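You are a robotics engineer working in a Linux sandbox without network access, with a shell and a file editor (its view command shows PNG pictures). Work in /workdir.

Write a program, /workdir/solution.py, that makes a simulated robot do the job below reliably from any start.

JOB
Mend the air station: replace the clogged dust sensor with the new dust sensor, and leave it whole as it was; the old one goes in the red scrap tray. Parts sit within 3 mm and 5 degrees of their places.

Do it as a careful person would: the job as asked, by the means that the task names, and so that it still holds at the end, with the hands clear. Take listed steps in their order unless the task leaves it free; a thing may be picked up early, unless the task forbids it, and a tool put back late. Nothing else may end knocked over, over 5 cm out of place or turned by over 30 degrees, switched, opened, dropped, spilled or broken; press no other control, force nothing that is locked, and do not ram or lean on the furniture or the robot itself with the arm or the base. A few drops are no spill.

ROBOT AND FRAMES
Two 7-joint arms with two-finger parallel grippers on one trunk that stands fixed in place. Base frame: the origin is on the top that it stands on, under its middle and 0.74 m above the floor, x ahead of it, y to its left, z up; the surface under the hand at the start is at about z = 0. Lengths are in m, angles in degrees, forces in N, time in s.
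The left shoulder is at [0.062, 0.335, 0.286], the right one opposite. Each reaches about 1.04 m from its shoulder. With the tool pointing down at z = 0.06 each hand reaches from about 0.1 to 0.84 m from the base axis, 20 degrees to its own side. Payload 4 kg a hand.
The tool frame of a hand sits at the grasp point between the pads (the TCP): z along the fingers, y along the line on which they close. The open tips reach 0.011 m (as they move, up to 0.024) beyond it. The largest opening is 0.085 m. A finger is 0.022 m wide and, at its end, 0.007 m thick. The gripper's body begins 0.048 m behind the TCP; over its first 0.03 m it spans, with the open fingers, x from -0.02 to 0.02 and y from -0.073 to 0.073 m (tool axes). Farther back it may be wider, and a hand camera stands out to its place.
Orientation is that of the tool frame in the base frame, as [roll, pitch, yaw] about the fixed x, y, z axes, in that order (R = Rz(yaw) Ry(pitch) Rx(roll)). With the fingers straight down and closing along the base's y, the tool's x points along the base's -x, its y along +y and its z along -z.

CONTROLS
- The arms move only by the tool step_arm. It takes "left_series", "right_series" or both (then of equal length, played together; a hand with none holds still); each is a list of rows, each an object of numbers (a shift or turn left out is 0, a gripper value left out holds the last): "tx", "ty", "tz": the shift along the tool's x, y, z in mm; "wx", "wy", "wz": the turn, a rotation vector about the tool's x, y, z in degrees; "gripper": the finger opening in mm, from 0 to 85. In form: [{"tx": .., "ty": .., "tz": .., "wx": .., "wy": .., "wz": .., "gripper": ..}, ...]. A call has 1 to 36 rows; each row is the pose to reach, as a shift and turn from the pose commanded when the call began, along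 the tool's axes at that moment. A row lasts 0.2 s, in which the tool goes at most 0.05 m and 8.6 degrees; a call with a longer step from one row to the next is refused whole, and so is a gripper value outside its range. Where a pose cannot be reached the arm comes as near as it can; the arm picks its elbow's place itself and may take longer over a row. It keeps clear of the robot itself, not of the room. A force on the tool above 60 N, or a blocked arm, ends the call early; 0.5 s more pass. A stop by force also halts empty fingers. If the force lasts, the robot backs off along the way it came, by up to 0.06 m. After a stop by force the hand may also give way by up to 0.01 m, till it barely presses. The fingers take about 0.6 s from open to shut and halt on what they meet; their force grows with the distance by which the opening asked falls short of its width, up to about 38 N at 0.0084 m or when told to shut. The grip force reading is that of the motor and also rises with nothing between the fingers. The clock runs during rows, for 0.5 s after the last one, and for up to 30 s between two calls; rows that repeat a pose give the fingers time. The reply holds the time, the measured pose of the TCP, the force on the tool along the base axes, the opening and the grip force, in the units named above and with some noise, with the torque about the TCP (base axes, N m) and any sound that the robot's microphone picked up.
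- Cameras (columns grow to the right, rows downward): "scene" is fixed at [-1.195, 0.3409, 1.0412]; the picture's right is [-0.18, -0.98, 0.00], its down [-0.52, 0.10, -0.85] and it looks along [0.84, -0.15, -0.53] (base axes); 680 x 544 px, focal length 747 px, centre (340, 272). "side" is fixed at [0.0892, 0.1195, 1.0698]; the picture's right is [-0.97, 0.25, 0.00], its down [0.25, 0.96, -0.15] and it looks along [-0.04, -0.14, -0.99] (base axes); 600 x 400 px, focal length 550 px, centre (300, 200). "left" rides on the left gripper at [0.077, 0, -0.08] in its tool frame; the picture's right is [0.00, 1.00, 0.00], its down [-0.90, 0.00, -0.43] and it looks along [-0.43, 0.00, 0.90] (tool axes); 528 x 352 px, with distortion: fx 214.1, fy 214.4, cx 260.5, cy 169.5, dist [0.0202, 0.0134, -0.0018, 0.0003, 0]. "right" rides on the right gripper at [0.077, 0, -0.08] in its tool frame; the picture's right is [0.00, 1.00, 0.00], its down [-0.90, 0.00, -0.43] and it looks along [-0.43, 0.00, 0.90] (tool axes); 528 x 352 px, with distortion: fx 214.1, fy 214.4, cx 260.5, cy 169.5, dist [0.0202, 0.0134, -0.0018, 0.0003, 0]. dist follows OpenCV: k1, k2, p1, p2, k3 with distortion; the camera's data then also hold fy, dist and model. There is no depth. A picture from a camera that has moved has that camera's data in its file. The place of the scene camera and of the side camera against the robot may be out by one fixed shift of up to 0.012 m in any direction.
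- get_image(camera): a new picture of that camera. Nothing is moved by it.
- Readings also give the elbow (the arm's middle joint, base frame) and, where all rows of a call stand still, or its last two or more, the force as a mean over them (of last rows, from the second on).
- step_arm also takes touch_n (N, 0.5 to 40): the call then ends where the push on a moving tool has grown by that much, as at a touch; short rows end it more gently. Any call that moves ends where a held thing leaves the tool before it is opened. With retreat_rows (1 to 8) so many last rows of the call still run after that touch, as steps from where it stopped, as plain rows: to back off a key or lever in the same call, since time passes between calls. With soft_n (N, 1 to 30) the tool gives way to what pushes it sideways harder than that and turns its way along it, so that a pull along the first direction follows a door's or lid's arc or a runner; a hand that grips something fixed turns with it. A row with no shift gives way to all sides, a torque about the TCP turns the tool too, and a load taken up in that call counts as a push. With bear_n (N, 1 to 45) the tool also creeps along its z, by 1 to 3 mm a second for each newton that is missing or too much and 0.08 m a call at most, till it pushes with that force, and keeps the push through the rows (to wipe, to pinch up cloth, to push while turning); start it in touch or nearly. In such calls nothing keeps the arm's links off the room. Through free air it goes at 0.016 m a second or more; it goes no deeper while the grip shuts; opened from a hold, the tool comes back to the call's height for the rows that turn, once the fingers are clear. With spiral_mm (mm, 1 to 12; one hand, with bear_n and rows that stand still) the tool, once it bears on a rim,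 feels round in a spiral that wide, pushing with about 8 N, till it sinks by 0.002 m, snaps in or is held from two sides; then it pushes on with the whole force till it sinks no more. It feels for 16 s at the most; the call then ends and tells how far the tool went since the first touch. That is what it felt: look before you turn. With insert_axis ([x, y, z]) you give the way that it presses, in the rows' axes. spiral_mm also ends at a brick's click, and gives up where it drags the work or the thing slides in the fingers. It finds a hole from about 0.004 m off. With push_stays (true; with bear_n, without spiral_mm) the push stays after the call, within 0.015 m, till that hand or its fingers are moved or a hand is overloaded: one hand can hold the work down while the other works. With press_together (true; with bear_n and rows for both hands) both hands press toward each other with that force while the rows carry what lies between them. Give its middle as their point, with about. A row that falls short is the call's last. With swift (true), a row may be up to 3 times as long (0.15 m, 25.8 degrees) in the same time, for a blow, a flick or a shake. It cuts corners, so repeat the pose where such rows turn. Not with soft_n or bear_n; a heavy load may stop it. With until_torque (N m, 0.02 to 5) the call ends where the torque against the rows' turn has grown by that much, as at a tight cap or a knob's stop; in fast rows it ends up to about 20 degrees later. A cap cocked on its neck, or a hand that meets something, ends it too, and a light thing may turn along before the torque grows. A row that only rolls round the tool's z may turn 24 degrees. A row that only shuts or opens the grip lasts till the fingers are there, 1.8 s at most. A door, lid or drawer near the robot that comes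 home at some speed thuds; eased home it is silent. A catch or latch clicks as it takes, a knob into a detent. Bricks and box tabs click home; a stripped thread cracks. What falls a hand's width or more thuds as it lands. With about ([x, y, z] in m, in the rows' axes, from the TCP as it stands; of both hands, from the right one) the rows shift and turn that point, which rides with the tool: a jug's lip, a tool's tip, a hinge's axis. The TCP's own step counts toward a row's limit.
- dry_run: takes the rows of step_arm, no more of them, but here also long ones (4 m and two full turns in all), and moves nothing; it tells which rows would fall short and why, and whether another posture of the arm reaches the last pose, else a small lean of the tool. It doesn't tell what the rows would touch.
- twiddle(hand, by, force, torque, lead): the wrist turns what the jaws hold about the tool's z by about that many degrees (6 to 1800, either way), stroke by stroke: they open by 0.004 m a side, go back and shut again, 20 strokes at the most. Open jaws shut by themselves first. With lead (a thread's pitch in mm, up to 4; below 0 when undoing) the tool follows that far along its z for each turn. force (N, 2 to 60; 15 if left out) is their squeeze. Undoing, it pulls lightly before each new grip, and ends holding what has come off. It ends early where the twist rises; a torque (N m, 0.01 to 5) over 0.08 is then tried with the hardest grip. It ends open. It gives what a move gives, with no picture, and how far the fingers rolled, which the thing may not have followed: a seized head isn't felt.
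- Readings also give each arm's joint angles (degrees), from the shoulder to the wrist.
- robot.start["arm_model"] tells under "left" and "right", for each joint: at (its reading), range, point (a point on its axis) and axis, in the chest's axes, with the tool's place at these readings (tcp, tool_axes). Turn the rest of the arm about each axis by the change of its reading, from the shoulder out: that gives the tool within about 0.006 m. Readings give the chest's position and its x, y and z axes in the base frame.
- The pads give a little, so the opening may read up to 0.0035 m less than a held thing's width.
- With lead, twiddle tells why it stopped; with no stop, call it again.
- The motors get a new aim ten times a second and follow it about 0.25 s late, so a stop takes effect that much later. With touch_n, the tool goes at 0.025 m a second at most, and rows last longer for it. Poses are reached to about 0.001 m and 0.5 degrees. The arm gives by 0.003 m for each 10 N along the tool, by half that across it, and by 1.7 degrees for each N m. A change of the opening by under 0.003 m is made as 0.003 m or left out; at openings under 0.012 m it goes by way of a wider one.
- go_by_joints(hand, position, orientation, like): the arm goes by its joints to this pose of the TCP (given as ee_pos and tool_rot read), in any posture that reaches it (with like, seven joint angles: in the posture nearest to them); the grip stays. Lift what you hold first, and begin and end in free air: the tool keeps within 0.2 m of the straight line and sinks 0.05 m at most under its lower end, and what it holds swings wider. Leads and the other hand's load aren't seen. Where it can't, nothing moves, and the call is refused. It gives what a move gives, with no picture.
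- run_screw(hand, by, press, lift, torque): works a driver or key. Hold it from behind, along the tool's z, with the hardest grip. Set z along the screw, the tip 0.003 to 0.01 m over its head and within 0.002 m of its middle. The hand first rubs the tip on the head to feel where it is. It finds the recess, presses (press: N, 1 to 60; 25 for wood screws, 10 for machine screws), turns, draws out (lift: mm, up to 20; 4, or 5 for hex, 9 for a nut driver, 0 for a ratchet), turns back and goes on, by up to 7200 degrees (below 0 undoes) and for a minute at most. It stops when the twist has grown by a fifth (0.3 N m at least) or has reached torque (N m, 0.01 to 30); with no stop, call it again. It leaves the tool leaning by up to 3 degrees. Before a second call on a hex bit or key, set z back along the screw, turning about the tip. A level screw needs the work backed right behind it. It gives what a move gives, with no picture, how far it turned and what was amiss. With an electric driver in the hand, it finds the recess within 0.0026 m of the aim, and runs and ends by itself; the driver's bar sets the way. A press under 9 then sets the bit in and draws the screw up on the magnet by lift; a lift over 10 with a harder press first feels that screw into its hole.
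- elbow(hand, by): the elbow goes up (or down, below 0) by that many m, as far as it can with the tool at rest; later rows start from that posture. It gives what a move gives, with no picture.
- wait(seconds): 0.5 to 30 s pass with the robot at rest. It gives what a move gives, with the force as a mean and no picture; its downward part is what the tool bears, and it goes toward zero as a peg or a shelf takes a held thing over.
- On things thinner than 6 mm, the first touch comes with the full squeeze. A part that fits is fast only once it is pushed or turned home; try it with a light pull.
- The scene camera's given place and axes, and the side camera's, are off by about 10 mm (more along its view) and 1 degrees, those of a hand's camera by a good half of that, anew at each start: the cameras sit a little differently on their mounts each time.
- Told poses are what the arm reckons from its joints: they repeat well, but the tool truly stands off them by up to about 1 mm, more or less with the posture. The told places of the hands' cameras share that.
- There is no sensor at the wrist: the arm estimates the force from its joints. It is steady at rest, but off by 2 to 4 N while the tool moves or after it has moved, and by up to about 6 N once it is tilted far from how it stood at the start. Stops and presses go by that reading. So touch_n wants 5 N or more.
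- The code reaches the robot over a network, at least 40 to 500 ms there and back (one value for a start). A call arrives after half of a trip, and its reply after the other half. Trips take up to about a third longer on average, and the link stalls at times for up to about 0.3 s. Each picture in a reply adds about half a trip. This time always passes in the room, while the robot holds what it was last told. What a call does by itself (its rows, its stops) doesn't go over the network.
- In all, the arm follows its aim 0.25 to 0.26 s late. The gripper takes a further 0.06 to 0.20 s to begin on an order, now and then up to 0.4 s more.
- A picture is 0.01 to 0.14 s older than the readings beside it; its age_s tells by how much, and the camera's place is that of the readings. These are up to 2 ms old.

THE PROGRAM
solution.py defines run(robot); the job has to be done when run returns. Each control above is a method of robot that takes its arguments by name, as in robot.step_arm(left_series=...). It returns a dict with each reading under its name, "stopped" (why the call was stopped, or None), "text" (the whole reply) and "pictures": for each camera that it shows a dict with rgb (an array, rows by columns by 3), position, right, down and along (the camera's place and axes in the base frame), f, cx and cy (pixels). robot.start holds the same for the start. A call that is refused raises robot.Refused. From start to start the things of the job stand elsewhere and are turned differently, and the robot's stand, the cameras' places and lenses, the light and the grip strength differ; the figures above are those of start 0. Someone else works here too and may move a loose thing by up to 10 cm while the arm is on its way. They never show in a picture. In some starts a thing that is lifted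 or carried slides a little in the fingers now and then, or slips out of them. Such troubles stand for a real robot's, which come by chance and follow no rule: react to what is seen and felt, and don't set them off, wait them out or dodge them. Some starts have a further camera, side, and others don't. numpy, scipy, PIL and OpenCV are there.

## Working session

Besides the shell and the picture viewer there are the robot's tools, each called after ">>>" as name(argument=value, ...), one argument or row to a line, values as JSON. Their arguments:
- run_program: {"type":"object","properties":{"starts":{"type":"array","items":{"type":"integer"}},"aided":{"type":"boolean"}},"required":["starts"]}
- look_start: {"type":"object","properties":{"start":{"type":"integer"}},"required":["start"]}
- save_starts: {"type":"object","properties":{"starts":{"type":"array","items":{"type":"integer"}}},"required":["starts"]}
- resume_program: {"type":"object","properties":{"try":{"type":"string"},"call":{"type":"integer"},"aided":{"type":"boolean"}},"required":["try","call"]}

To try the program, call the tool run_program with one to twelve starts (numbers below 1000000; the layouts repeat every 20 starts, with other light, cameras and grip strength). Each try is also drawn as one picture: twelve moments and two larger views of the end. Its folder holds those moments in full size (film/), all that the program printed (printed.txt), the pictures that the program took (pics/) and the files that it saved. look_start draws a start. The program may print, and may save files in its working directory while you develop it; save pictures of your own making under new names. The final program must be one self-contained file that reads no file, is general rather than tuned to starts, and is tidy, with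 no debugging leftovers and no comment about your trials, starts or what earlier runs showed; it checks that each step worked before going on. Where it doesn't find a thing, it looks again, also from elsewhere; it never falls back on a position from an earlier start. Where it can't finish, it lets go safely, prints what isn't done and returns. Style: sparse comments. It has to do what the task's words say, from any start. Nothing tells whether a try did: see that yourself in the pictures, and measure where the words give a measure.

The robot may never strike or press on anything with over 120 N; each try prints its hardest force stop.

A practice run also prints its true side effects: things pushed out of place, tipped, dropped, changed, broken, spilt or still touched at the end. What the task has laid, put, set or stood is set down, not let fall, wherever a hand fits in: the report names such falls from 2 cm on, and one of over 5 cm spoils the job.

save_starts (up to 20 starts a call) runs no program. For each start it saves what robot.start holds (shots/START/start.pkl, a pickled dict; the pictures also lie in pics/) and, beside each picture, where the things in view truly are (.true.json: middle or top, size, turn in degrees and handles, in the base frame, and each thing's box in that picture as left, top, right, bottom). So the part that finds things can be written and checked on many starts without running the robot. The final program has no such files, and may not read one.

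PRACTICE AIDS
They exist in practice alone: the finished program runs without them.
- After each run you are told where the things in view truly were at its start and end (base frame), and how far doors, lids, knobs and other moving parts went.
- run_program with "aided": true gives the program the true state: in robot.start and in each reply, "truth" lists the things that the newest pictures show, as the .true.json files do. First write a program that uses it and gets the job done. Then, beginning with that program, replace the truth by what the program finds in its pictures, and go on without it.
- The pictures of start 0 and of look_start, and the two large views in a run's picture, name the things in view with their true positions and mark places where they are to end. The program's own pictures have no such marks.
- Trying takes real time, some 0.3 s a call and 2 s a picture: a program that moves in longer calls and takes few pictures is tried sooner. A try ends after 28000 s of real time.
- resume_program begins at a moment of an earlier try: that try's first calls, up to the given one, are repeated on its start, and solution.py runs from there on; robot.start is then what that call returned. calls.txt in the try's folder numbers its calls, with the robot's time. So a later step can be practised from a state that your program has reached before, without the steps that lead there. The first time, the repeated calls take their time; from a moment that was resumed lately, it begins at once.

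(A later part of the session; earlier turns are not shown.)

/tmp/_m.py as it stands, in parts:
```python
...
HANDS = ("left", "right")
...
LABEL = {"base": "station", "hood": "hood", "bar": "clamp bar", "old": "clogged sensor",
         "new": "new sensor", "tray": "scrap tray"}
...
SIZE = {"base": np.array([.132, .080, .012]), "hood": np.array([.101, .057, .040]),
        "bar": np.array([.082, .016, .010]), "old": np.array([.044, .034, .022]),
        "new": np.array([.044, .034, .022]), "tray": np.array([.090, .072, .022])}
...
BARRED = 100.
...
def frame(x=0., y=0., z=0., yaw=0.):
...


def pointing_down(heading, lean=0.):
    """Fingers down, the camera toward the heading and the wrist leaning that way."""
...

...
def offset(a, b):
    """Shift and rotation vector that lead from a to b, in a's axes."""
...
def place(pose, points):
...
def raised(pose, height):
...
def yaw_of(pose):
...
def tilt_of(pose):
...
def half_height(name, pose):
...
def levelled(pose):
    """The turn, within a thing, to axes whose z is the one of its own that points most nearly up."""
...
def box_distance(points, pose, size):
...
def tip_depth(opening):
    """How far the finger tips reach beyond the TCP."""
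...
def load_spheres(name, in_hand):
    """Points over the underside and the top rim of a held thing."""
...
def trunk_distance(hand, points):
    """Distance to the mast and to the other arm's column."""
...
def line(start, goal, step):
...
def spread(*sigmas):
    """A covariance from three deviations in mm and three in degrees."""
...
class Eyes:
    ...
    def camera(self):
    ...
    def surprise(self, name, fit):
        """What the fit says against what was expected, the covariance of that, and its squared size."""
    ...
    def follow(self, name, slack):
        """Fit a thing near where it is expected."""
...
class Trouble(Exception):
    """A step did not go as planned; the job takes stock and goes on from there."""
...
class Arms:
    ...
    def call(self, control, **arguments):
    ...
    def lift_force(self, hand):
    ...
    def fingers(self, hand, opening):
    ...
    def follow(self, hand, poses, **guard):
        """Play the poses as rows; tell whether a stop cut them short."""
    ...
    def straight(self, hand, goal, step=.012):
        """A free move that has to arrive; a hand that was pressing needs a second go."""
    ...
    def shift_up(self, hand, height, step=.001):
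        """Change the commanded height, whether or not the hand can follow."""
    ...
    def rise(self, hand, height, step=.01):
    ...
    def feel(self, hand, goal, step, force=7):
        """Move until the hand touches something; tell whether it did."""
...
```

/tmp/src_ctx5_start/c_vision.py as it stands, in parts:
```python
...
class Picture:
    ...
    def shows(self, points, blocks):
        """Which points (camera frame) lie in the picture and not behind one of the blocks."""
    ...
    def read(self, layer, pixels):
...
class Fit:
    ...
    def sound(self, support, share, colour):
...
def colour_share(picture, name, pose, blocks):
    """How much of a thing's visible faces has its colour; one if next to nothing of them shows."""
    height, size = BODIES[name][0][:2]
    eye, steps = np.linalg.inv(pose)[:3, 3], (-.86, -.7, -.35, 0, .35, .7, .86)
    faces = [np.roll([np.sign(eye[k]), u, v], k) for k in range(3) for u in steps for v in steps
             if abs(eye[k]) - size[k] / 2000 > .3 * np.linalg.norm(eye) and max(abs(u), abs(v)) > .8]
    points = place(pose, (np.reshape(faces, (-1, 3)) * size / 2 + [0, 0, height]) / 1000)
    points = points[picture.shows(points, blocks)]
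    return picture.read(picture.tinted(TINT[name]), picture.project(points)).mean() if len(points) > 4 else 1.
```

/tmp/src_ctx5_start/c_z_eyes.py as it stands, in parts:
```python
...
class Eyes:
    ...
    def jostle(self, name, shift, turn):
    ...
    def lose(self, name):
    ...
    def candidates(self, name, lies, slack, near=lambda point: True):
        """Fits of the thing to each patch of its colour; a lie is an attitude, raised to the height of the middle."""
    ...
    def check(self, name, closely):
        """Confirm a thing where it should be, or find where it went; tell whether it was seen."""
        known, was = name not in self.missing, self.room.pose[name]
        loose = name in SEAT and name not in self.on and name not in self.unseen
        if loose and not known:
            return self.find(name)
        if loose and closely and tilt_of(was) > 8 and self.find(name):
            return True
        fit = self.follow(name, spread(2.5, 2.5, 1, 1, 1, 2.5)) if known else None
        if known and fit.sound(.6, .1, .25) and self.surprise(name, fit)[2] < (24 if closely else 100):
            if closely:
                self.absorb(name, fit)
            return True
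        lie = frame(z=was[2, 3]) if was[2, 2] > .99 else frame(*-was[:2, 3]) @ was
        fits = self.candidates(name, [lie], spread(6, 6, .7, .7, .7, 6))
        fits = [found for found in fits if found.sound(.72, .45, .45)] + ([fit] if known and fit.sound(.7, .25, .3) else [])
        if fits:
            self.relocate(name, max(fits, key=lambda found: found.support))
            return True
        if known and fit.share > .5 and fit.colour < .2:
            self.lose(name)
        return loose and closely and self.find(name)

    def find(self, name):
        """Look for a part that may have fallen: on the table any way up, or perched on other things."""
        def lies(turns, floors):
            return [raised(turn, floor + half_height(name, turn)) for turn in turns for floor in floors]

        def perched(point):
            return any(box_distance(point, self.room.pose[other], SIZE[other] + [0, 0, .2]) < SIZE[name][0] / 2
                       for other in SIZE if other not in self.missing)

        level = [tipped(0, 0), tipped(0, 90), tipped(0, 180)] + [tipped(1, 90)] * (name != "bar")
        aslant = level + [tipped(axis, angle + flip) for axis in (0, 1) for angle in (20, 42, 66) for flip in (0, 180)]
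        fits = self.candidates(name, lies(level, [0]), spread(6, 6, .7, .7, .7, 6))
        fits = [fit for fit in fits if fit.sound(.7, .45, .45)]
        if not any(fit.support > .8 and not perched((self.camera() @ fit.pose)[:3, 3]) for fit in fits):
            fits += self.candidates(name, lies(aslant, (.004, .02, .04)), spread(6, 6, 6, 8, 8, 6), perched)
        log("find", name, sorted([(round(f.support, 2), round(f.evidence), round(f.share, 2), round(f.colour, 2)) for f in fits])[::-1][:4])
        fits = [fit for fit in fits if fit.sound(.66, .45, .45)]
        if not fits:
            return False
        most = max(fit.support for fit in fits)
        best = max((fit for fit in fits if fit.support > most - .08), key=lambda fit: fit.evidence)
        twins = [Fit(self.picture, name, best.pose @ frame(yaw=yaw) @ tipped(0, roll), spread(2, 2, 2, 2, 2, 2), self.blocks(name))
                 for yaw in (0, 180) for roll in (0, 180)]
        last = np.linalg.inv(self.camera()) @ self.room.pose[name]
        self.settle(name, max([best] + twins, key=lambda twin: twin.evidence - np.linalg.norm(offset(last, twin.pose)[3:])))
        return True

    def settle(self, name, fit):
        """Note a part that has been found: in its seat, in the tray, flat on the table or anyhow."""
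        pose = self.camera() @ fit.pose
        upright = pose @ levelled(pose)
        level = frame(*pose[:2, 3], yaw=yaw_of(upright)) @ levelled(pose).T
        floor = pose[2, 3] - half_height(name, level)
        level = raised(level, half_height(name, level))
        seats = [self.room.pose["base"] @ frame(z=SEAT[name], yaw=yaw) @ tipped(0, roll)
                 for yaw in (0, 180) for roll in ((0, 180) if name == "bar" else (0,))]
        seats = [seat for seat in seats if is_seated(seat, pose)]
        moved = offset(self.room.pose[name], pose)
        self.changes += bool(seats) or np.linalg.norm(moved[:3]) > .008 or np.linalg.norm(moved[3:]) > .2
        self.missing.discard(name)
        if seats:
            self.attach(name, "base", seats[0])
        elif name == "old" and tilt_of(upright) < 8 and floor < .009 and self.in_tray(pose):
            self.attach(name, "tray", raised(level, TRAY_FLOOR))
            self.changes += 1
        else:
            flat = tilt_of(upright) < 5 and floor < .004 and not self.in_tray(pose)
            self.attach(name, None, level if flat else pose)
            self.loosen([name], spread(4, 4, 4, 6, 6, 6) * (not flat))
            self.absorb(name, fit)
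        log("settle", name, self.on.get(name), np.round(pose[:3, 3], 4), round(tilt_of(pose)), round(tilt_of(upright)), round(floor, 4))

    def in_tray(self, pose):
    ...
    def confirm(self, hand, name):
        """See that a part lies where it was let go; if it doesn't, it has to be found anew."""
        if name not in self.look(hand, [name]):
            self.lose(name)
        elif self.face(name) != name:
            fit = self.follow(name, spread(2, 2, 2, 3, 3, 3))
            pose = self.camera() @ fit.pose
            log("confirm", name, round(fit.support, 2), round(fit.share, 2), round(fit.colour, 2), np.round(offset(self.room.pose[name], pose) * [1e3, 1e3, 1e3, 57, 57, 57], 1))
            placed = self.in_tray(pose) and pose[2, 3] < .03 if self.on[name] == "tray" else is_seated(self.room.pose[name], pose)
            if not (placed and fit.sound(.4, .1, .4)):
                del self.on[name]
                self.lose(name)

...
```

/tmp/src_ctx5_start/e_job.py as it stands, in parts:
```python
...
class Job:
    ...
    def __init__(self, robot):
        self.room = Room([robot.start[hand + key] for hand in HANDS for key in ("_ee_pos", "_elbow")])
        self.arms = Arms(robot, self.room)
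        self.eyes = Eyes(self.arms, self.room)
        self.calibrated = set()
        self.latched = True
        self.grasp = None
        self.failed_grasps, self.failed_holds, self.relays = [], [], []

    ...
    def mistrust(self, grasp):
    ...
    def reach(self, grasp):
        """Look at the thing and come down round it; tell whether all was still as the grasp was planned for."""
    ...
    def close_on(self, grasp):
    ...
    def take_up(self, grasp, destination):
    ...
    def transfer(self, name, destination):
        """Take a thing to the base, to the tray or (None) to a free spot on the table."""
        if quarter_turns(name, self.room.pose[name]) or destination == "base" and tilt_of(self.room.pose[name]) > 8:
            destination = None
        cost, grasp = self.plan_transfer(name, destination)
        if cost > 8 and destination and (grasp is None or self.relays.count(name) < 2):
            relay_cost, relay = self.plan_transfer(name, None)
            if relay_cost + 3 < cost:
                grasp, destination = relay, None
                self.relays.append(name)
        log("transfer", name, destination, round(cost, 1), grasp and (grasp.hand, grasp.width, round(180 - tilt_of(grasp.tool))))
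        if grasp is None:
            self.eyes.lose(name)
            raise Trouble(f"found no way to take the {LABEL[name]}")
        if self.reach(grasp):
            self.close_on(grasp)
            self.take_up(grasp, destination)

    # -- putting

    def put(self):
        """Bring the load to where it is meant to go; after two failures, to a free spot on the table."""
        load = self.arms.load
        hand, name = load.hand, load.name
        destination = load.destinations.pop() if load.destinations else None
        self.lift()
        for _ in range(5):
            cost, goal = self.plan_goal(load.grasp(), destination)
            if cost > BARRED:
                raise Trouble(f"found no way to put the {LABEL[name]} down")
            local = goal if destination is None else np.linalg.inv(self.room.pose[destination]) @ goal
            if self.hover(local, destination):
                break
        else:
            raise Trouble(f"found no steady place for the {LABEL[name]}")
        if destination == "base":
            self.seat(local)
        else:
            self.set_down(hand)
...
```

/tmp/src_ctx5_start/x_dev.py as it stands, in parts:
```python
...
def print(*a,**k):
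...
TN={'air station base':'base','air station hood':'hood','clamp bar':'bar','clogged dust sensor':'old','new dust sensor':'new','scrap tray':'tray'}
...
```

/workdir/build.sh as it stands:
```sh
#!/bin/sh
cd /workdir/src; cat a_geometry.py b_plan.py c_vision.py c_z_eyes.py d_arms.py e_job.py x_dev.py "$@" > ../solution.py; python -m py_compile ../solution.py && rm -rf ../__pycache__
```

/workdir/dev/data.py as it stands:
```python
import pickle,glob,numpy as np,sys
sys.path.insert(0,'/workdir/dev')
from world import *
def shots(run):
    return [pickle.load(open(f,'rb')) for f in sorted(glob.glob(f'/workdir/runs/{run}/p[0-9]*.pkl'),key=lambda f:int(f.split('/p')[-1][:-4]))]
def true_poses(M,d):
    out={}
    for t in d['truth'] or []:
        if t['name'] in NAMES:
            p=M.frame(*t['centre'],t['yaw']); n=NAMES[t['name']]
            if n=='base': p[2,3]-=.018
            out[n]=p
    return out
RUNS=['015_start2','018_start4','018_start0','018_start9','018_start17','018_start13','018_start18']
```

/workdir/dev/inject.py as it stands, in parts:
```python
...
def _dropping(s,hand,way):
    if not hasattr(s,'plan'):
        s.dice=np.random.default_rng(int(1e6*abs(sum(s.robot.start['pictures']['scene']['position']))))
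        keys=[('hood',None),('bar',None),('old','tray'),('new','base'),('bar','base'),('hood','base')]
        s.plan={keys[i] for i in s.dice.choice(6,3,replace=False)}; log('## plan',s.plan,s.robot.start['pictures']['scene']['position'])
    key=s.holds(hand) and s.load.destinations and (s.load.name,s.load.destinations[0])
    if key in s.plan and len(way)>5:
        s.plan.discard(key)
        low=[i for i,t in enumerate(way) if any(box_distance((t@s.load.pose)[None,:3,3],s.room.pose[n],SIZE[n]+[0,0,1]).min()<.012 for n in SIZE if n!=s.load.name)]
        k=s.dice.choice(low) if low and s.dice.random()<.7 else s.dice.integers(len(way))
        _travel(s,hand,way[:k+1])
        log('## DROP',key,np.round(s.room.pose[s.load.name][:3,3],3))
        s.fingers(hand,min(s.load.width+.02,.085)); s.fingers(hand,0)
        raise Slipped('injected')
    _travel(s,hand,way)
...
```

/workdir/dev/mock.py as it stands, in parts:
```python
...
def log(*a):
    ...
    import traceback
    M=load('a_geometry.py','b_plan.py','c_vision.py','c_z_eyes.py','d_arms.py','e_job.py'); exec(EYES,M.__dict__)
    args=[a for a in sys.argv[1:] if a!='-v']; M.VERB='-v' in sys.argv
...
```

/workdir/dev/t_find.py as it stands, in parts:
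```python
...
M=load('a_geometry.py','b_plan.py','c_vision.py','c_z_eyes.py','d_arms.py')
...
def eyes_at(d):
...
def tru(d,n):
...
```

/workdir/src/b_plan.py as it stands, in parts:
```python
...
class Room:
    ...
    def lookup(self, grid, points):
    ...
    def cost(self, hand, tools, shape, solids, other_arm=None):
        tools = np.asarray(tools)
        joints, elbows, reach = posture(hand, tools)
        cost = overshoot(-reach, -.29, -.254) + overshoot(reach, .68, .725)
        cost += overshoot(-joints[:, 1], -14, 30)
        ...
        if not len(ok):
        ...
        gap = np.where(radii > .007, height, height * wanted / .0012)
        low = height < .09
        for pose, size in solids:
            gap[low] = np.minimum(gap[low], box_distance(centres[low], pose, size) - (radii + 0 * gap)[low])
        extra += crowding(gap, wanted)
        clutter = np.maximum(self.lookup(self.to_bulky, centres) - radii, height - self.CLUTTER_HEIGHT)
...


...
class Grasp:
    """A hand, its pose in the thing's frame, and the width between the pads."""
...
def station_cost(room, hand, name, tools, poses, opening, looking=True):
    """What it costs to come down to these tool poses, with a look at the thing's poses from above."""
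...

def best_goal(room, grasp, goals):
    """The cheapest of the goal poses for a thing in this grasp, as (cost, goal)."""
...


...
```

```bash
cd /workdir && grep -n "confirm new" -B2 runs/023_start306/log.txt | cut -c1-100 | tail -3; cat > /tmp/probe.py <<'EOF'

def run(robot):
    J=Job(robot); A=J.arms; h='left'
    def tr():
        r=A.call('get_image',camera='scene'); r2=A.call('get_image',camera=h)
        return {TN[t['name']]:t for t in (r.get('truth') or [])+(r2.get('truth') or []) if t['name'] in TN}
    T=tr(); t=T['bar']; b=frame(*t['centre'],t['yaw']); print(t['centre'],t['yaw'],T['base']['centre'])
    A.rise(h,.03); A.fingers(h,0)
    for force in (0,.002):
        tool=min((b@frame(z=.005+tip_depth(0))@pointing_down(a) for a in (0,180)),key=lambda p:np.linalg.norm(offset(A.tool(h),p)[3:]))
        A.straight(h,raised(tool,.07)); A.straight(h,raised(tool,.015))
        print('touch',A.feel(h,raised(tool,-.008),.001),A.tool(h)[2,3]-tool[2,3],A.lift_force(h))
        A.shift_up(h,-force-.0005); print(A.readings[h+'_wrist_force'])
        way=b[:3,1]*np.sign(b[:2,1]@(b[:2,3]-T['base']['centre'][:2]))
        A.follow(h,line(A.tool(h),frame(*(.02*way))@A.tool(h),.002)); print(A.readings[h+'_wrist_force'])
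        A.rise(h,.06); T=tr(); t=T['bar']; b=frame(*t['centre'],t['yaw']); print(t['centre'],t['yaw'],t.get('tilt'))
EOF
./build.sh /tmp/probe.py
```

```text
76-seat new 0 0 [-0.4 -0.2 -0.2] [ 0.   0.  -0.3] -0.2 1.8 True
77-  p36 c196 l confirm<let_go | base s0.89 v0.77 c0.78 x0 |new [-0.1  0.1  0. ] 0.0 t0 u0.4  
78:confirm new 1.0 0.88 1.0 [-0.1  0.2 -0.3  0.2  0.3 -0.7]
```

>>> resume_program(
  try="023_start306",
  call=196,
  aided=true,
)

```text
start 306: the program ran to its end; ended at 390 s after 21 calls; force stops 0; side effects: none; picture: runs/024_start306/film.png
truly, at the start (base frame, m): air station base middle [0.206, 0.011, 0.024], turned -105.0 degrees; new dust sensor middle [0.428, -0.037, 0.011], turned 20.0 degrees; air station hood middle [0.206, 0.011, 0.032], turned -105.0 degrees; red scrap tray top [0.375, -0.147, 0.004], turned 170.0 degrees; orange power switch middle [0.436, 0.279, 0.089], slid to 0.0 (shut 0.0, open 0.016); patch chart middle [0.637, 0.365, 0.187], turned -90.0 degrees; blue patch lead middle [0.33, 0.188, 0.003]; blue plug middle [0.352, 0.315, 0.006], turned 0.0 degrees; scrap tray middle [0.375, -0.147, 0.011], turned 170.0 degrees; blue plug middle [0.308, 0.315, 0.006], turned 0.0 degrees; green patch lead middle [0.24, 0.188, 0.003]; green plug middle [0.262, 0.315, 0.006], turned 0.0 degrees; green plug middle [0.218, 0.315, 0.006], turned 0.0 degrees; yellow plug middle [0.352, 0.416, 0.006], turned -180.0 degrees; yellow plug middle [0.308, 0.416, 0.006], turned -180.0 degrees; red plug middle [0.262, 0.416, 0.006], turned -180.0 degrees
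truly, at the end (base frame, m): air station base middle [0.206, 0.01, 0.024], turned -105.0 degrees; new dust sensor middle [0.206, 0.01, 0.026], turned -105.0 degrees; clamp bar middle [0.295, 0.008, 0.005], turned -105.0 degrees; air station hood middle [0.099, -0.14, 0.02], turned -105.0 degrees; clogged dust sensor middle [0.375, -0.148, 0.015], turned -130.0 degrees; red scrap tray top [0.375, -0.147, 0.004], turned 170.0 degrees; scrap tray middle [0.375, -0.147, 0.011], turned 170.0 degrees; blue patch lead middle [0.33, 0.188, 0.003]; green patch lead middle [0.24, 0.188, 0.003]; orange t-shirt middle [0.078, -0.514, 0.026], its own corners (two of the hem, then the upper outer ends) [[0.06, -0.506, 0.001], [0.094, -0.565, 0.001], [0.116, -0.601, 0.005], [0.012, -0.441, 0.001]], the middle of its top edge [0.079, -0.629, 0.001], 24% lying open; orange power switch middle [0.436, 0.279, 0.089], slid to 0.0 (shut 0.0, open 0.016); blue plug middle [0.308, 0.315, 0.006], turned 0.0 degrees; green plug middle [0.262, 0.315, 0.006], turned 0.0 degrees; blue plug middle [0.352, 0.315, 0.006], turned 0.0 degrees; green plug middle [0.218, 0.315, 0.006], turned 0.0 degrees; yellow plug middle [0.308, 0.416, 0.006], turned -180.0 degrees
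truly, parts that move: orange power switch slides from 0 (shut) to 16 (open) mm: 0 at the start, 0 to 0 on the way, 0 at the end
[0.258, 0.018, 0.005] -105.0 [0.206, 0.01, 0.024]
touch True -0.0006623114398982208 1.1
[0.2, -1.2, 0.8]
[-0.3, -0.8, 4.7]
[0.277, 0.013, 0.005] -105.0 0
touch True -0.0006623114398982208 1.4
[-0.6, 0.4, 5.9]
[-0.9, 0.2, 7.5]
[0.295, 0.008, 0.005] -105.0 0
```

```bash
cd /workdir && cat runs/019*/log.txt runs/020*/log.txt runs/022*/log.txt runs/023*/log.txt | grep "^confirm" | awk '{a[$2]=a[$2]" "$3} END{for(k in a) print k":"a[k]}'; cat > /tmp/t7.py <<'EOF'
import sys; sys.path.insert(0,'/workdir/dev')
from t_find import *
S=shots('023_start319')
for i in (57,58,60,61,62):
    d=S[i-1]; E=eyes_at(d); 
    f=E.follow('hood',M.spread(2.5,2.5,1,1,1,2.5)); T=tru(d,'hood')
    print(i,round(f.support,2),round(f.share,2),round(f.colour,2),f.support and round(E.surprise('hood',f)[2]),np.round(1000*((E.camera()@f.pose)[:3,3]-T['centre']),1))
EOF
python /tmp/t7.py;  python dev/sheet.py 023_start319 .75 56 57 58 60
```

```text
new: 1.0 1.0 1.0 1.0 1.0 1.0 1.0 0.99 1.0 1.0 1.0 1.0 1.0 1.0 1.0 1.0 1.0 1.0 1.0 1.0 1.0 1.0 1.0 1.0 1.0
old: 0.76 1.0 0.67 1.0 0.76 0.72 1.0 0.67 1.0 0.67 1.0 0.72 1.0 0.7 1.0 0.87 1.0 0.76 1.0 0.75 1.0 0.87 1.0 0.69 1.0 0.69 1.0 0.75 1.0 0.96 1.0 0.67 1.0 0.67 1.0 0.69 1.0 0.79 1.0 0.85 1.0 0.79 1.0 1.0 0.91 1.0 0.67
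bar: 1.0 0.96 0.96 0.96 0.98 1.0 1.0 0.96 1.0 1.0 1.0 1.0 0.96 0.95 1.0 0.97 0.96 0.93 1.0 0.91 1.0 1.0 1.0 0.99
57 0.61 1.0 0.2 3 [ 1.2  0.1 -0. ]
58 0.09 1.0 0.29 0 [31.6 -2.7 -1.7]
60 0.88 1.0 1.0 7 [-0.3  0.  -2. ]
61 0.88 1.0 1.0 3 [-7.8 -0.4 -1.5]
62 0.45 1.0 1.0 6 [ 2.9  4.3 -1.2]
```

View /tmp/m.png

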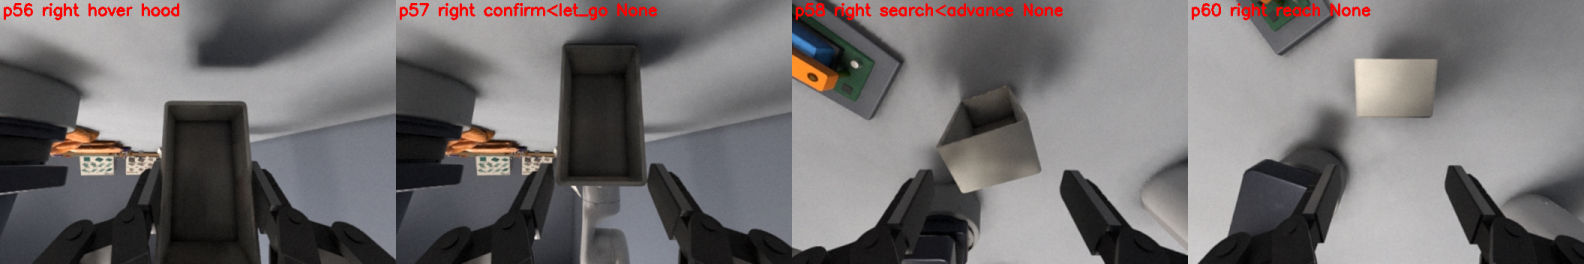

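```bash
cd /workdir && python - <<'EOF'
def sub(p,*pairs):
    p='src/'+p; s=open(p).read()
    for a,b in pairs:
        assert s.count(a)==1,(a,s.count(a)); s=s.replace(a,b)
    open(p,'w').write(s)
sub('b_plan.py',
('''        low = height < .09
        for pose, size in solids:
''','''        for pose, size in solids:
            low = height < pose[2, 3] + np.abs(pose[2, :3]) @ size / 2 + .03
'''),
('''def best_goal(room, grasp, goals):''','''def drags(room, name):
    """A shift over the table that takes a thing into the open, and ways to set the shut fingers on it, cheapest first."""
    pose, solids = room.pose[name], room.solids([name])
    outline = place(pose, load_spheres(name, np.eye(4))[:, :3])

    def space(points):
        gaps = [box_distance(points, *solid) for solid in solids] + [room.lookup(room.to_bulky, points)]
        return np.minimum(np.min(gaps + [trunk_distance(hand, points) / 2 for hand in HANDS], 0), .03).mean()

    shift = max(np.c_[.025 * room.BEARINGS, 0 * room.BEARINGS[:, 0]], key=lambda way: space(outline + way) + space(outline + way / 3))
    found = []
    for hand, heading, lean in itertools.product(HANDS, range(0, 360, 45), (0, -15, 15, -30, 30)):
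        tool = pointing_down(yaw_of(pose @ levelled(pose)) + heading, lean)
        tip = place(tool, np.array([[math.copysign(.011, lean) * bool(lean), 0, tip_depth(0)]]))[0]
        tool = frame(*(pose[:3, 3] + [0, 0, half_height(name, pose)] - tip)) @ tool
        cost = station_cost(room, hand, name, [tool, frame(*shift) @ tool], [pose] * 2, 0).max() + (lean / 10) ** 2
        found.append(Grasp(hand, name, np.linalg.inv(pose) @ tool, 0, cost))
        found[-1].approach = 0
    return shift, sorted((g for g in found if g.cost < BARRED), key=lambda g: g.cost)


def best_goal(room, grasp, goals):'''))
sub('c_vision.py',
('''    """How much of a thing's visible faces has its colour; one if next to nothing of them shows."""
''','''    """How much of a thing's visible faces has its colour; one if next to nothing of them shows.

    The hood's faint colour only shows where the light falls on it from above.
    """
'''),
('''    faces = [np.roll([np.sign(eye[k]), u, v], k) for k in range(3) for u in steps for v in steps
''','''    lit = np.flatnonzero((np.sign(eye) * (picture.told[2, :3] @ pose[:3, :3]) > .3) | (name != "hood"))
    faces = [np.roll([np.sign(eye[k]), u, v], k) for k in lit for u in steps for v in steps
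'''))
sub('c_z_eyes.py',
('''        if loose and closely and tilt_of(was) > 8 and self.find(name):
''','''        if loose and closely and tilt_of(was @ levelled(was) if name == "hood" else was) > 5 and self.find(name):
'''),
('''for other in SIZE if other not in self.missing)''','''for other in SIZE if other != name and other not in self.missing)'''),
('''            fits += self.candidates(name, lies(aslant, (.004, .02, .04)), spread(6, 6, 6, 8, 8, 6), perched)
''','''            fits += [fit for fit in self.candidates(name, lies(aslant, (.004, .02, .04)), spread(6, 6, 6, 8, 8, 6), perched)
                     if perched((self.camera() @ fit.pose)[:3, 3])]
'''),
('''            flat = tilt_of(upright) < 5 and floor < .004 and not self.in_tray(pose)
''','''            flat = half_height(name, pose) - half_height(name, level) < .002 and floor < .004 and not self.in_tray(pose)
'''),
('''fit.sound(.4, .1, .4)''','''fit.sound(.75 if name == "new" else .4, .1, .4)'''))
sub('e_job.py',
('''        if grasp is None:
            self.eyes.lose(name)
            raise Trouble(f"found no way to take the {LABEL[name]}")
        if self.reach(grasp):
            self.close_on(grasp)
            self.take_up(grasp, destination)
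''','''        if grasp is None:
            self.drag(name)
        elif self.reach(grasp):
            self.close_on(grasp)
            self.take_up(grasp, destination)

    def drag(self, name):
        """Draw a part that leaves no room for the fingers into the open, with their tips on its top."""
        arms = self.arms
        shift, ways = drags(self.room, name)
        log("drag", name, shift, ways and (ways[0].hand, ways[0].cost))
        if not ways or name in self.eyes.on or self.dragged.count(name) > 5:
            self.eyes.lose(name)
            raise Trouble(f"found no way to take the {LABEL[name]}")
        way = min(ways, key=lambda way: way.cost + self.mistrust(way))
        if self.reach(way):
            self.dragged.append(name)
            arms.feel(way.hand, raised(arms.tool(way.hand), -.008), .001)
            arms.shift_up(way.hand, -.001)
            arms.follow(way.hand, line(arms.tool(way.hand), frame(*shift) @ arms.tool(way.hand), .002))
            self.room.pose[name] = frame(*shift) @ self.room.pose[name]
            self.eyes.jostle(name, 4, 4)
            arms.rise(way.hand, .06)
            arms.fingers(way.hand, .085)
            self.grasp = None
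            self.eyes.confirm(way.hand, name)
'''),
('''self.failed_grasps, self.failed_holds, self.relays = [], [], []''','''self.failed_grasps, self.failed_holds, self.relays, self.dragged = [], [], [], []'''))
EOF
sed -i 's/key=s.holds(hand) and s.load.destinations and (s.load.name,s.load.destinations\[0\])/key=s.holds(hand) and bool(s.load.destinations) and (s.load.name,s.load.destinations[0])/' dev/inject.py
./build.sh ../dev/inject.py; export OMP_NUM_THREADS=1 OPENBLAS_NUM_THREADS=1; python dev/mock.py 0 7 & python dev/mock.py 3 16; wait
```

```text
The air station is mended.
3 cpu 17 t 251 calls 151 pics 42 env [0.037 0.119 0.112] top 0.061  [] 
The air station is mended.
0 cpu 23 t 323 calls 190 pics 50 env [0.033 0.088 0.093] top 0.071  [] ('new', 'hover<put')
The air station is mended.
16 cpu 16 t 262 calls 160 pics 42 env [0.004 0.121 0.107] top 0.061  [('left', 'feel<reach<transfer', [0.41, 0.05, 0.04])] 
The air station is mended.
7 cpu 17 t 292 calls 181 pics 42 env [0.048 0.118 0.099] top 0.061  [] 
```

>>> run_program(
  starts=[306,312,319],
  aided=true,
)

```text
start 306: the program ran to its end; ended at 410 s after 233 calls; force stops 0; side effects: none; picture: runs/025_start306/film.png
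truly, at the start (base frame, m): air station base middle [0.206, 0.011, 0.024], turned -105.0 degrees; new dust sensor middle [0.428, -0.037, 0.011], turned 20.0 degrees; air station hood middle [0.206, 0.011, 0.032], turned -105.0 degrees; red scrap tray top [0.375, -0.147, 0.004], turned 170.0 degrees; orange power switch middle [0.436, 0.279, 0.089], slid to 0.0 (shut 0.0, open 0.016); patch chart middle [0.637, 0.365, 0.187], turned -90.0 degrees; blue patch lead middle [0.33, 0.188, 0.003]; blue plug middle [0.352, 0.315, 0.006], turned 0.0 degrees; scrap tray middle [0.375, -0.147, 0.011], turned 170.0 degrees; blue plug middle [0.308, 0.315, 0.006], turned 0.0 degrees; green patch lead middle [0.24, 0.188, 0.003]; green plug middle [0.262, 0.315, 0.006], turned 0.0 degrees; green plug middle [0.218, 0.315, 0.006], turned 0.0 degrees; yellow plug middle [0.352, 0.416, 0.006], turned -180.0 degrees; yellow plug middle [0.308, 0.416, 0.006], turned -180.0 degrees; red plug middle [0.262, 0.416, 0.006], turned -180.0 degrees
truly, at the end (base frame, m): air station base middle [0.206, 0.01, 0.024], turned -105.0 degrees; new dust sensor middle [0.206, 0.01, 0.026], turned -105.0 degrees; air station hood middle [0.206, 0.01, 0.032], turned -105.0 degrees; clogged dust sensor middle [0.376, -0.148, 0.026], turned -103.0 degrees; red scrap tray top [0.375, -0.147, 0.004], turned 170.0 degrees; green patch lead middle [0.24, 0.188, 0.003]; blue patch lead middle [0.33, 0.188, 0.003]; scrap tray middle [0.375, -0.147, 0.011], turned 170.0 degrees; orange t-shirt middle [0.078, -0.514, 0.026], its own corners (two of the hem, then the upper outer ends) [[0.06, -0.506, 0.001], [0.094, -0.565, 0.001], [0.116, -0.601, 0.005], [0.012, -0.441, 0.001]], the middle of its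 top edge [0.079, -0.629, 0.001], 24% lying open; green plug middle [0.218, 0.315, 0.006], turned 0.0 degrees; green plug middle [0.262, 0.315, 0.006], turned 0.0 degrees; orange power switch middle [0.436, 0.279, 0.089], slid to 0.0 (shut 0.0, open 0.016); blue plug middle [0.308, 0.315, 0.006], turned 0.0 degrees; blue plug middle [0.352, 0.315, 0.006], turned 0.0 degrees; red plug middle [0.218, 0.416, 0.006], turned -180.0 degrees; red plug middle [0.262, 0.416, 0.006], turned -180.0 degrees
truly, parts that move: orange power switch slides from 0 (shut) to 16 (open) mm: 0 at the start, 0 to 0 on the way, 0 at the end
Trouble: injected.
Trouble: injected.
Trouble: injected.
The air station is mended.

start 312: the program ran to its end; ended at 1402 s after 878 calls; force stops 0; side effects: as hood is still touched; picture: runs/025_start312/film.png
truly, at the start (base frame, m): air station base middle [0.193, 0.137, 0.024], turned -180.0 degrees; new dust sensor middle [0.319, 0.032, 0.011], turned -124.0 degrees; air station hood middle [0.193, 0.137, 0.032], turned -180.0 degrees; red scrap tray top [0.257, -0.055, 0.004], turned 28.0 degrees; scrap tray middle [0.257, -0.055, 0.011], turned 28.0 degrees; red plug middle [0.519, 0.493, 0.006], turned 135.0 degrees; green plug middle [0.447, 0.422, 0.006], turned -45.0 degrees; red plug middle [0.55, 0.462, 0.006], turned 135.0 degrees; green plug middle [0.478, 0.391, 0.006], turned -45.0 degrees; yellow plug middle [0.582, 0.429, 0.006], turned 135.0 degrees; blue plug middle [0.511, 0.358, 0.006], turned -45.0 degrees; yellow plug middle [0.613, 0.398, 0.006], turned 135.0 degrees; orange power switch middle [0.576, 0.242, 0.089], slid to 0.0 (shut 0.0, open 0.016); blue plug middle [0.542, 0.327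, 0.006], turned -45.0 degrees; green patch lead middle [0.374, 0.317, 0.003]; blue patch lead middle [0.437, 0.253, 0.003]
truly, at the end (base frame, m): air station base middle [0.193, 0.138, 0.024], turned -180.0 degrees; new dust sensor middle [0.193, 0.137, 0.026], turned 180.0 degrees; clamp bar middle [0.194, 0.138, 0.042], turned -180.0 degrees; air station hood middle [0.364, 0.093, 0.104], turned 20.0 degrees; clogged dust sensor middle [0.258, -0.055, 0.015], turned 149.0 degrees; red scrap tray top [0.257, -0.055, 0.004], turned 28.0 degrees; blue patch lead middle [0.435, 0.266, 0.003]; scrap tray middle [0.257, -0.055, 0.011], turned 28.0 degrees; green patch lead middle [0.374, 0.317, 0.003]; orange power switch middle [0.576, 0.242, 0.089], slid to 0.0 (shut 0.0, open 0.016); orange t-shirt middle [-0.238, -0.065, 0.026], its own corners (two of the hem, then the upper outer ends) [[-0.245, -0.047, 0.001], [-0.262, -0.112, 0.001], [-0.272, -0.153, 0.005], [-0.233, 0.034, 0.001]], the middle of its top edge [-0.319, -0.146, 0.001], 24% lying open; blue plug middle [0.542, 0.327, 0.006], turned -45.0 degrees; patch chart middle [0.78, 0.161, 0.187], turned -135.0 degrees
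truly, parts that move: orange power switch slides from 0 (shut) to 16 (open) mm: 0 at the start, 0 to 0 on the way, 0 at the end
Trouble: injected.
Trouble: injected.
Trouble: the fingers did not close on the hood.
Trouble: the hood is not to be seen where it was.
Trouble: the fingers did not close on the hood.
Trouble: the hood is not to be seen where it was.
Trouble: the right hand was stopped on its way.
Trouble: the fingers did not close on the hood.
Trouble: the hood is not to be seen where it was.
Trouble: the fingers did not close on the hood.
Trouble: the hood is not to be seen where it was.
Trouble: step_arm was refused: row 1 steps farther than a row can; nothing moved.
Trouble: the fingers did not close on the hood.
Trouble: step_arm was refused: row 1 steps farther than a row can; nothing moved.
Trouble: step_arm was refused: row 1 steps farther than a row can; nothing moved.
Trouble: the hood is not to be seen where it was.
Trouble: step_arm was refused: row 1 steps farther than a row can; nothing moved.
Trouble: step_arm was refused: row 1 steps farther than a row can; nothing moved.
Trouble: the fingers did not close on the hood.
Trouble: step_arm was refused: row 1 steps farther than a row can; nothing moved.
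Trouble: step_arm was refused: row 1 steps farther than a row can; nothing moved.
Trouble: the fingers did not close on the hood.
Trouble: step_arm was refused: row 1 steps farther than a row can; nothing moved.
Trouble: step_arm was refused: row 1 steps farther than a row can; nothing moved.
Trouble: the fingers did not close on the hood.
Not done: the hood is not snapped on.

start 319: the program ran to its end; ended at 834 s after 523 calls; force stops 0; side effects: none; picture: runs/025_start319/film.png
truly, at the start (base frame, m): air station base middle [0.22, 0.111, 0.024], turned -126.0 degrees; new dust sensor middle [0.135, 0.011, 0.011], turned -101.0 degrees; air station hood middle [0.22, 0.111, 0.032], turned -126.0 degrees; red scrap tray top [0.33, 0.04, 0.004], turned 42.0 degrees; orange power switch middle [0.541, 0.207, 0.089], slid to 0.0 (shut 0.0, open 0.016); scrap tray middle [0.33, 0.04, 0.011], turned 42.0 degrees; green plug middle [0.412, 0.386, 0.006], turned -45.0 degrees; green plug middle [0.443, 0.355, 0.006], turned -45.0 degrees; blue plug middle [0.476, 0.323, 0.006], turned -45.0 degrees; green patch lead middle [0.338, 0.281, 0.003]; red plug middle [0.483, 0.458, 0.006], turned 135.0 degrees; blue plug middle [0.507, 0.292, 0.006], turned -45.0 degrees; red plug middle [0.515, 0.427, 0.006], turned 135.0 degrees; yellow plug middle [0.547, 0.394, 0.006], turned 135.0 degrees; blue patch lead middle [0.402, 0.218, 0.003]; yellow plug middle [0.578, 0.363, 0.006], turned 135.0 degrees
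truly, at the end (base frame, m): air station base middle [0.221, 0.111, 0.024], turned -127.0 degrees; new dust sensor middle [0.22, 0.111, 0.026], turned -127.0 degrees; clamp bar middle [0.22, 0.11, 0.042], turned -127.0 degrees; air station hood middle [0.223, 0.301, 0.051], turned -78.0 degrees; clogged dust sensor middle [0.331, 0.039, 0.015], turned -78.0 degrees; red scrap tray top [0.33, 0.04, 0.004], turned 42.0 degrees; green patch lead middle [0.338, 0.281, 0.003]; blue patch lead middle [0.402, 0.218, 0.003]; green plug middle [0.412, 0.386, 0.006], turned -45.0 degrees; scrap tray middle [0.33, 0.04, 0.011], turned 42.0 degrees; green plug middle [0.443, 0.355, 0.006], turned -45.0 degrees; blue plug middle [0.476, 0.323, 0.006], turned -45.0 degrees; blue plug middle [0.507, 0.292, 0.006], turned -45.0 degrees; orange t-shirt middle [-0.273, -0.1, 0.026], its own corners (two of the hem, then the upper outer ends) [[-0.28, -0.082, 0.001], [-0.297, -0.148, 0.001], [-0.308, -0.189, 0.005], [-0.268, -0.002, 0.001]], the middle of its top edge [-0.354, -0.182, 0.001], 24% lying open; red plug middle [0.483, 0.458, 0.006], turned 135.0 degrees; red plug middle [0.515, 0.427, 0.006], turned 135.0 degrees
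truly, parts that move: orange power switch slides from 0 (shut) to 16 (open) mm: 0 at the start, 0 to 0 on the way, 0 at the end
Trouble: injected.
Trouble: injected.
Trouble: the right hand did not get where it was sent.
Trouble: the fingers did not close on the hood.
Trouble: injected.
Trouble: the fingers did not close on the hood.
Trouble: the hood is not to be seen where it was.
Trouble: the hood is not to be seen where it was.
Trouble: the fingers did not close on the hood.
Trouble: the hood is not to be seen where it was.
Trouble: the right hand did not get where it was sent.
Trouble: the right hand did not get where it was sent.
Trouble: the right hand did not get where it was sent.
Trouble: the right hand did not get where it was sent.
Trouble: the right hand did not get where it was sent.
Trouble: the right hand did not get where it was sent.
Trouble: the right hand did not get where it was sent.
Trouble: the right hand did not get where it was sent.
Trouble: the right hand did not get where it was sent.
Trouble: the right hand did not get where it was sent.
Trouble: the right hand did not get where it was sent.
Trouble: the right hand did not get where it was sent.
Trouble: the right hand did not get where it was sent.
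Trouble: the right hand did not get where it was sent.
Trouble: the right hand did not get where it was sent.
Not done: the hood is not snapped on.
```

```bash
cd /workdir && for s in 312 319; do echo == $s; grep -E "^(##|settle|transfer|set down|drag|  p.*hood \[)" runs/025_start$s/log.txt | awk '/transfer hood/{f=1} f' | grep -v "{" | sed -E 's/np.float64//g; s/ s[0-9.]+ v[0-9.]+ c[0-9.]+//g' | cut -c1-110 | head -26; done; tail -4 runs/025_start319/trace.txt | cut -c1-420; grep -n "stopped\|short\|could not" runs/025_start312/trace.txt | cut -c1-330 | sed -n '/hood\|left the tool/!p' | grep -v "feel<" | head -5
```

```text
== 312
transfer hood None 41.0 ('right', 0.057, 140)
  p38 c201 r reach | hood x6 |hood [ 0.6 -0.   0. ] -0.4 t180 u0.3  
  p39 c203 r reach | hood x7 |hood [0.6 0.1 0. ] -0.4 t180 u0.3  
  p40 c215 r hover | hood x5 |hood [ 0.1 -0.5  0.1] -2.0 t92 u0.3  
  p41 c217 r hover | hood x0 |hood [ 0.1 -0.4 -0.6] 25.9 t91 u0.3  
set down hood -0.0002
  p42 c222 r confirm<let_go | hood x12 |hood [ 0.5  0.  -0.5] 24.5 t90 u0.3  
transfer hood None 9.3 ('right', 0.057, 80)
  p43 c228 r reach | hood x6 |hood [ 0.1 -0.1 -0.5] 24.6 t90 u0.3  
  p44 c231 r reach | hood x3 |hood [ 0.4 -0.1 -0.5] 24.4 t90 u0.3  
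## Trouble: the fingers did not close on the hood.
  p45 c238 r recover<run | hood x3 |hood [ 0.5 -0.2 -0.5] 24.3 t90 u0.3  
transfer hood None 11.1 ('right', 0.04, 90)
  p46 c256 r reach |  |hood [  8.5  -3.2 -71.5] -67.7 t80 u0.3  
## Trouble: the hood is not to be seen where it was.
settle hood None [0.2585 0.2323 0.0327] 87 4 0.0042
  p47 c258 r recover<run | hood x0 |hood [-2.4 -0.6  7.3] -4.0 t173 u0.3 CHANGE 1.6s 
transfer hood None 12.7 ('right', 0.04, 90)
settle hood None [0.2653 0.2333 0.0214] 180 0 0.0014
  p48 c265 r reach | hood x5 |hood [ 0.5 -0.   0. ] 0.0 t180 u0.3 CHANGE  
transfer hood None 41.6 ('right', 0.057, 140)
  p49 c273 r reach | hood x4 |hood [0.8 0.2 0. ] 0.0 t180 u0.3  
  p50 c275 r reach | hood x5 |hood [0.9 0.  0. ] 0.0 t180 u0.3  
  p51 c286 r hover | hood x0 |hood [-0.1  0.3  0. ] -54.7 t90 u0.3  
  p52 c288 r hover | hood x0 |hood [ 0.2 -0.  -0.1] -30.7 t91 u0.3  
set down hood 0.0006
== 319
transfer hood None 55.1 ('right', 0.057, 160)
  p40 c201 r reach | hood x6 |hood [-0.1  1.5  0. ] 0.5 t180 u0.4  
  p41 c203 r reach | hood x5 |hood [-0.1  1.3  0. ] 0.4 t180 u0.4  
  p42 c212 r hover | hood x2 |hood [-0.9  1.   0.7] 0.2 t180 u0.4  
  p43 c214 r hover | hood x1 |hood [-0.4  0.7  0.3] -0.6 t180 u0.4  
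set down hood -0.0001
transfer hood None 42.8 ('right', 0.057, 140)
  p47 c237 r hover | hood x1 |hood [0.  0.9 1.3] -28.0 t90 u0.4  
  p48 c239 r hover | hood x0 |hood [0.5 0.3 0.5] -43.0 t90 u0.4  
set down hood 0.0004
  p49 c244 r confirm<let_go | hood x2 |hood [ 0.1  0.6 -0.5] -5.9 t90 u0.3  
transfer hood None 11.8 ('right', 0.04, 90)
## Trouble: the right hand did not get where it was sent.
settle hood None [0.1892 0.2877 0.0203] 179 1 0.0003
  p50 c254 r recover<run | hood x3 |hood [-1.   0.6  0. ] 0.1 t180 u0.3 CHANGE  
transfer hood None 46.1 ('left', 0.057, 140)
  p54 c279 l reach | hood x11 |hood [2.1 0.9 0. ] -0.2 t180 u0.7  
  p55 c281 l reach | hood x3 |hood [2.1 0.6 0. ] -0.3 t180 u0.7  
  p56 c292 l hover | hood x1 |hood [ 0.5 -0.5 -0.1] 46.8 t90 u0.7  
  p57 c294 l hover | hood x2 |hood [-0.1 -0.6  0.4] -66.5 t90 u0.7  
set down hood -0.0
  p58 c299 l confirm<let_go | hood x1 |hood [ 0.2  0.1 -0.5] -28.3 t90 u0.6  
transfer hood None 18.4 ('right', 0.04, 90)
  p59 c310 r reach | hood x21 |hood [-0.2  0.3 -0.5] -28.5 t90 u0.3  
  p60 c312 r reach | hood x8 |hood [-0.3  0.2 -0.5] -28.6 t90 u0.3  
## Trouble: the fingers did not close on the hood.
505 831.0 travel<_dropping<go<watch_from<overlook right None [0.1931, 0.2638, 0.109] [-179.9, 0.0, 52.3] F [3.2, 0.1, -0.1] op 0.0853 0.0 oF [-0.6, 0.7, 2.0] ['right hand out of reach, approached as far as the arm can: row 1']
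506 831.9 travel<_dropping<go<watch_from right 2 [0.1931, 0.2638, 0.109] [-179.9, 0.0, 52.3] F [3.2, 0.0, -0.1] op 0.0853 0.0 oF [-0.6, 0.7, 2.0] ['right hand out of reach, approached as far as the arm can: row 1 (row 1: the arm would meet the other arm; short by 0.006 m and 7.0 degrees)']
507 832.9 travel<_dropping<go<watch_from<overlook right None [0.1931, 0.2638, 0.109] [-179.9, 0.0, 52.3] F [3.3, 0.0, -0.1] op 0.0853 0.1 oF [-0.6, 0.7, 2.1] ['right hand out of reach, approached as far as the arm can: row 1']
508 833.8 straight<give_up<run<run right 2 [0.1932, 0.2637, 0.1201] [-179.9, -0.1, 52.3] F [2.6, -0.7, 1.2] op 0.0853 0.1 oF [-0.6, 0.8, 2.1] 
437:437 721.0 travel<_dropping<go<watch_from left 5 [0.0313, 0.1544, 0.1505] [-179.8, 6.8, -125.6] F [-1.1, 1.3, -0.9] op 0.0693 0.1 oF [-0.8, -0.5, -0.4] ['left hand out of reach, approached as far as the arm can: row 4 (row 4: joint 1 at its end (1 is at the shoulder); short by 0.014 m and 1.0 degrees)']
468:468 790.0 travel<_dropping<go<watch_from right 5 [0.2233, 0.2766, 0.1098] [-178.1, -24.0, 126.9] F [-2.2, -1.3, -0.3] op 0.0733 0.0 oF [-1.2, 0.1, -0.2] ['right hand out of reach, approached as far as the arm can: row 3 (row 3: the arm would meet the other arm; short by 0.004 m and 6.0 degrees)']
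473:473 795.2 travel<_dropping<make_room<go left 5 [0.3405, 0.2596, 0.3401] [-179.6, -0.1, 36.4] F [-0.5, -0.6, 0.0] op 0.0851 0.0 oF [-1.5, -1.6, -1.0] ['left hand out of reach, approached as far as the arm can: row 1 (row 1: joint 1, 3 at its end (1 is at the shoulder); short by 0.014 m and 3.0 degrees)']
478:478 806.4 travel<_dropping<go<watch_from right 9 [0.2288, 0.2741, 0.1116] [-178.0, -25.5, 128.3] F [-1.5, 0.0, 0.6] op 0.0733 0.0 oF [-0.6, -0.7, -0.1] ['right hand out of reach, approached as far as the arm can: row 1 (row 1: the arm would meet the other arm; short by 0.006 m and 2.0 degrees)']
709:709 1252.7 travel<_dropping<go<watch_from left 5 [0.0063, 0.1398, 0.1519] [178.0, 2.9, -139.0] F [-1.7, 0.4, 0.8] op 0.0851 0.0 oF [0.4, -1.5, 0.8] ['left hand out of reach, approached as far as the arm can: row 2 (row 2: joint 1 at its end (1 is at the shoulder); short by 0.018 m and 3.0 degrees)']
```

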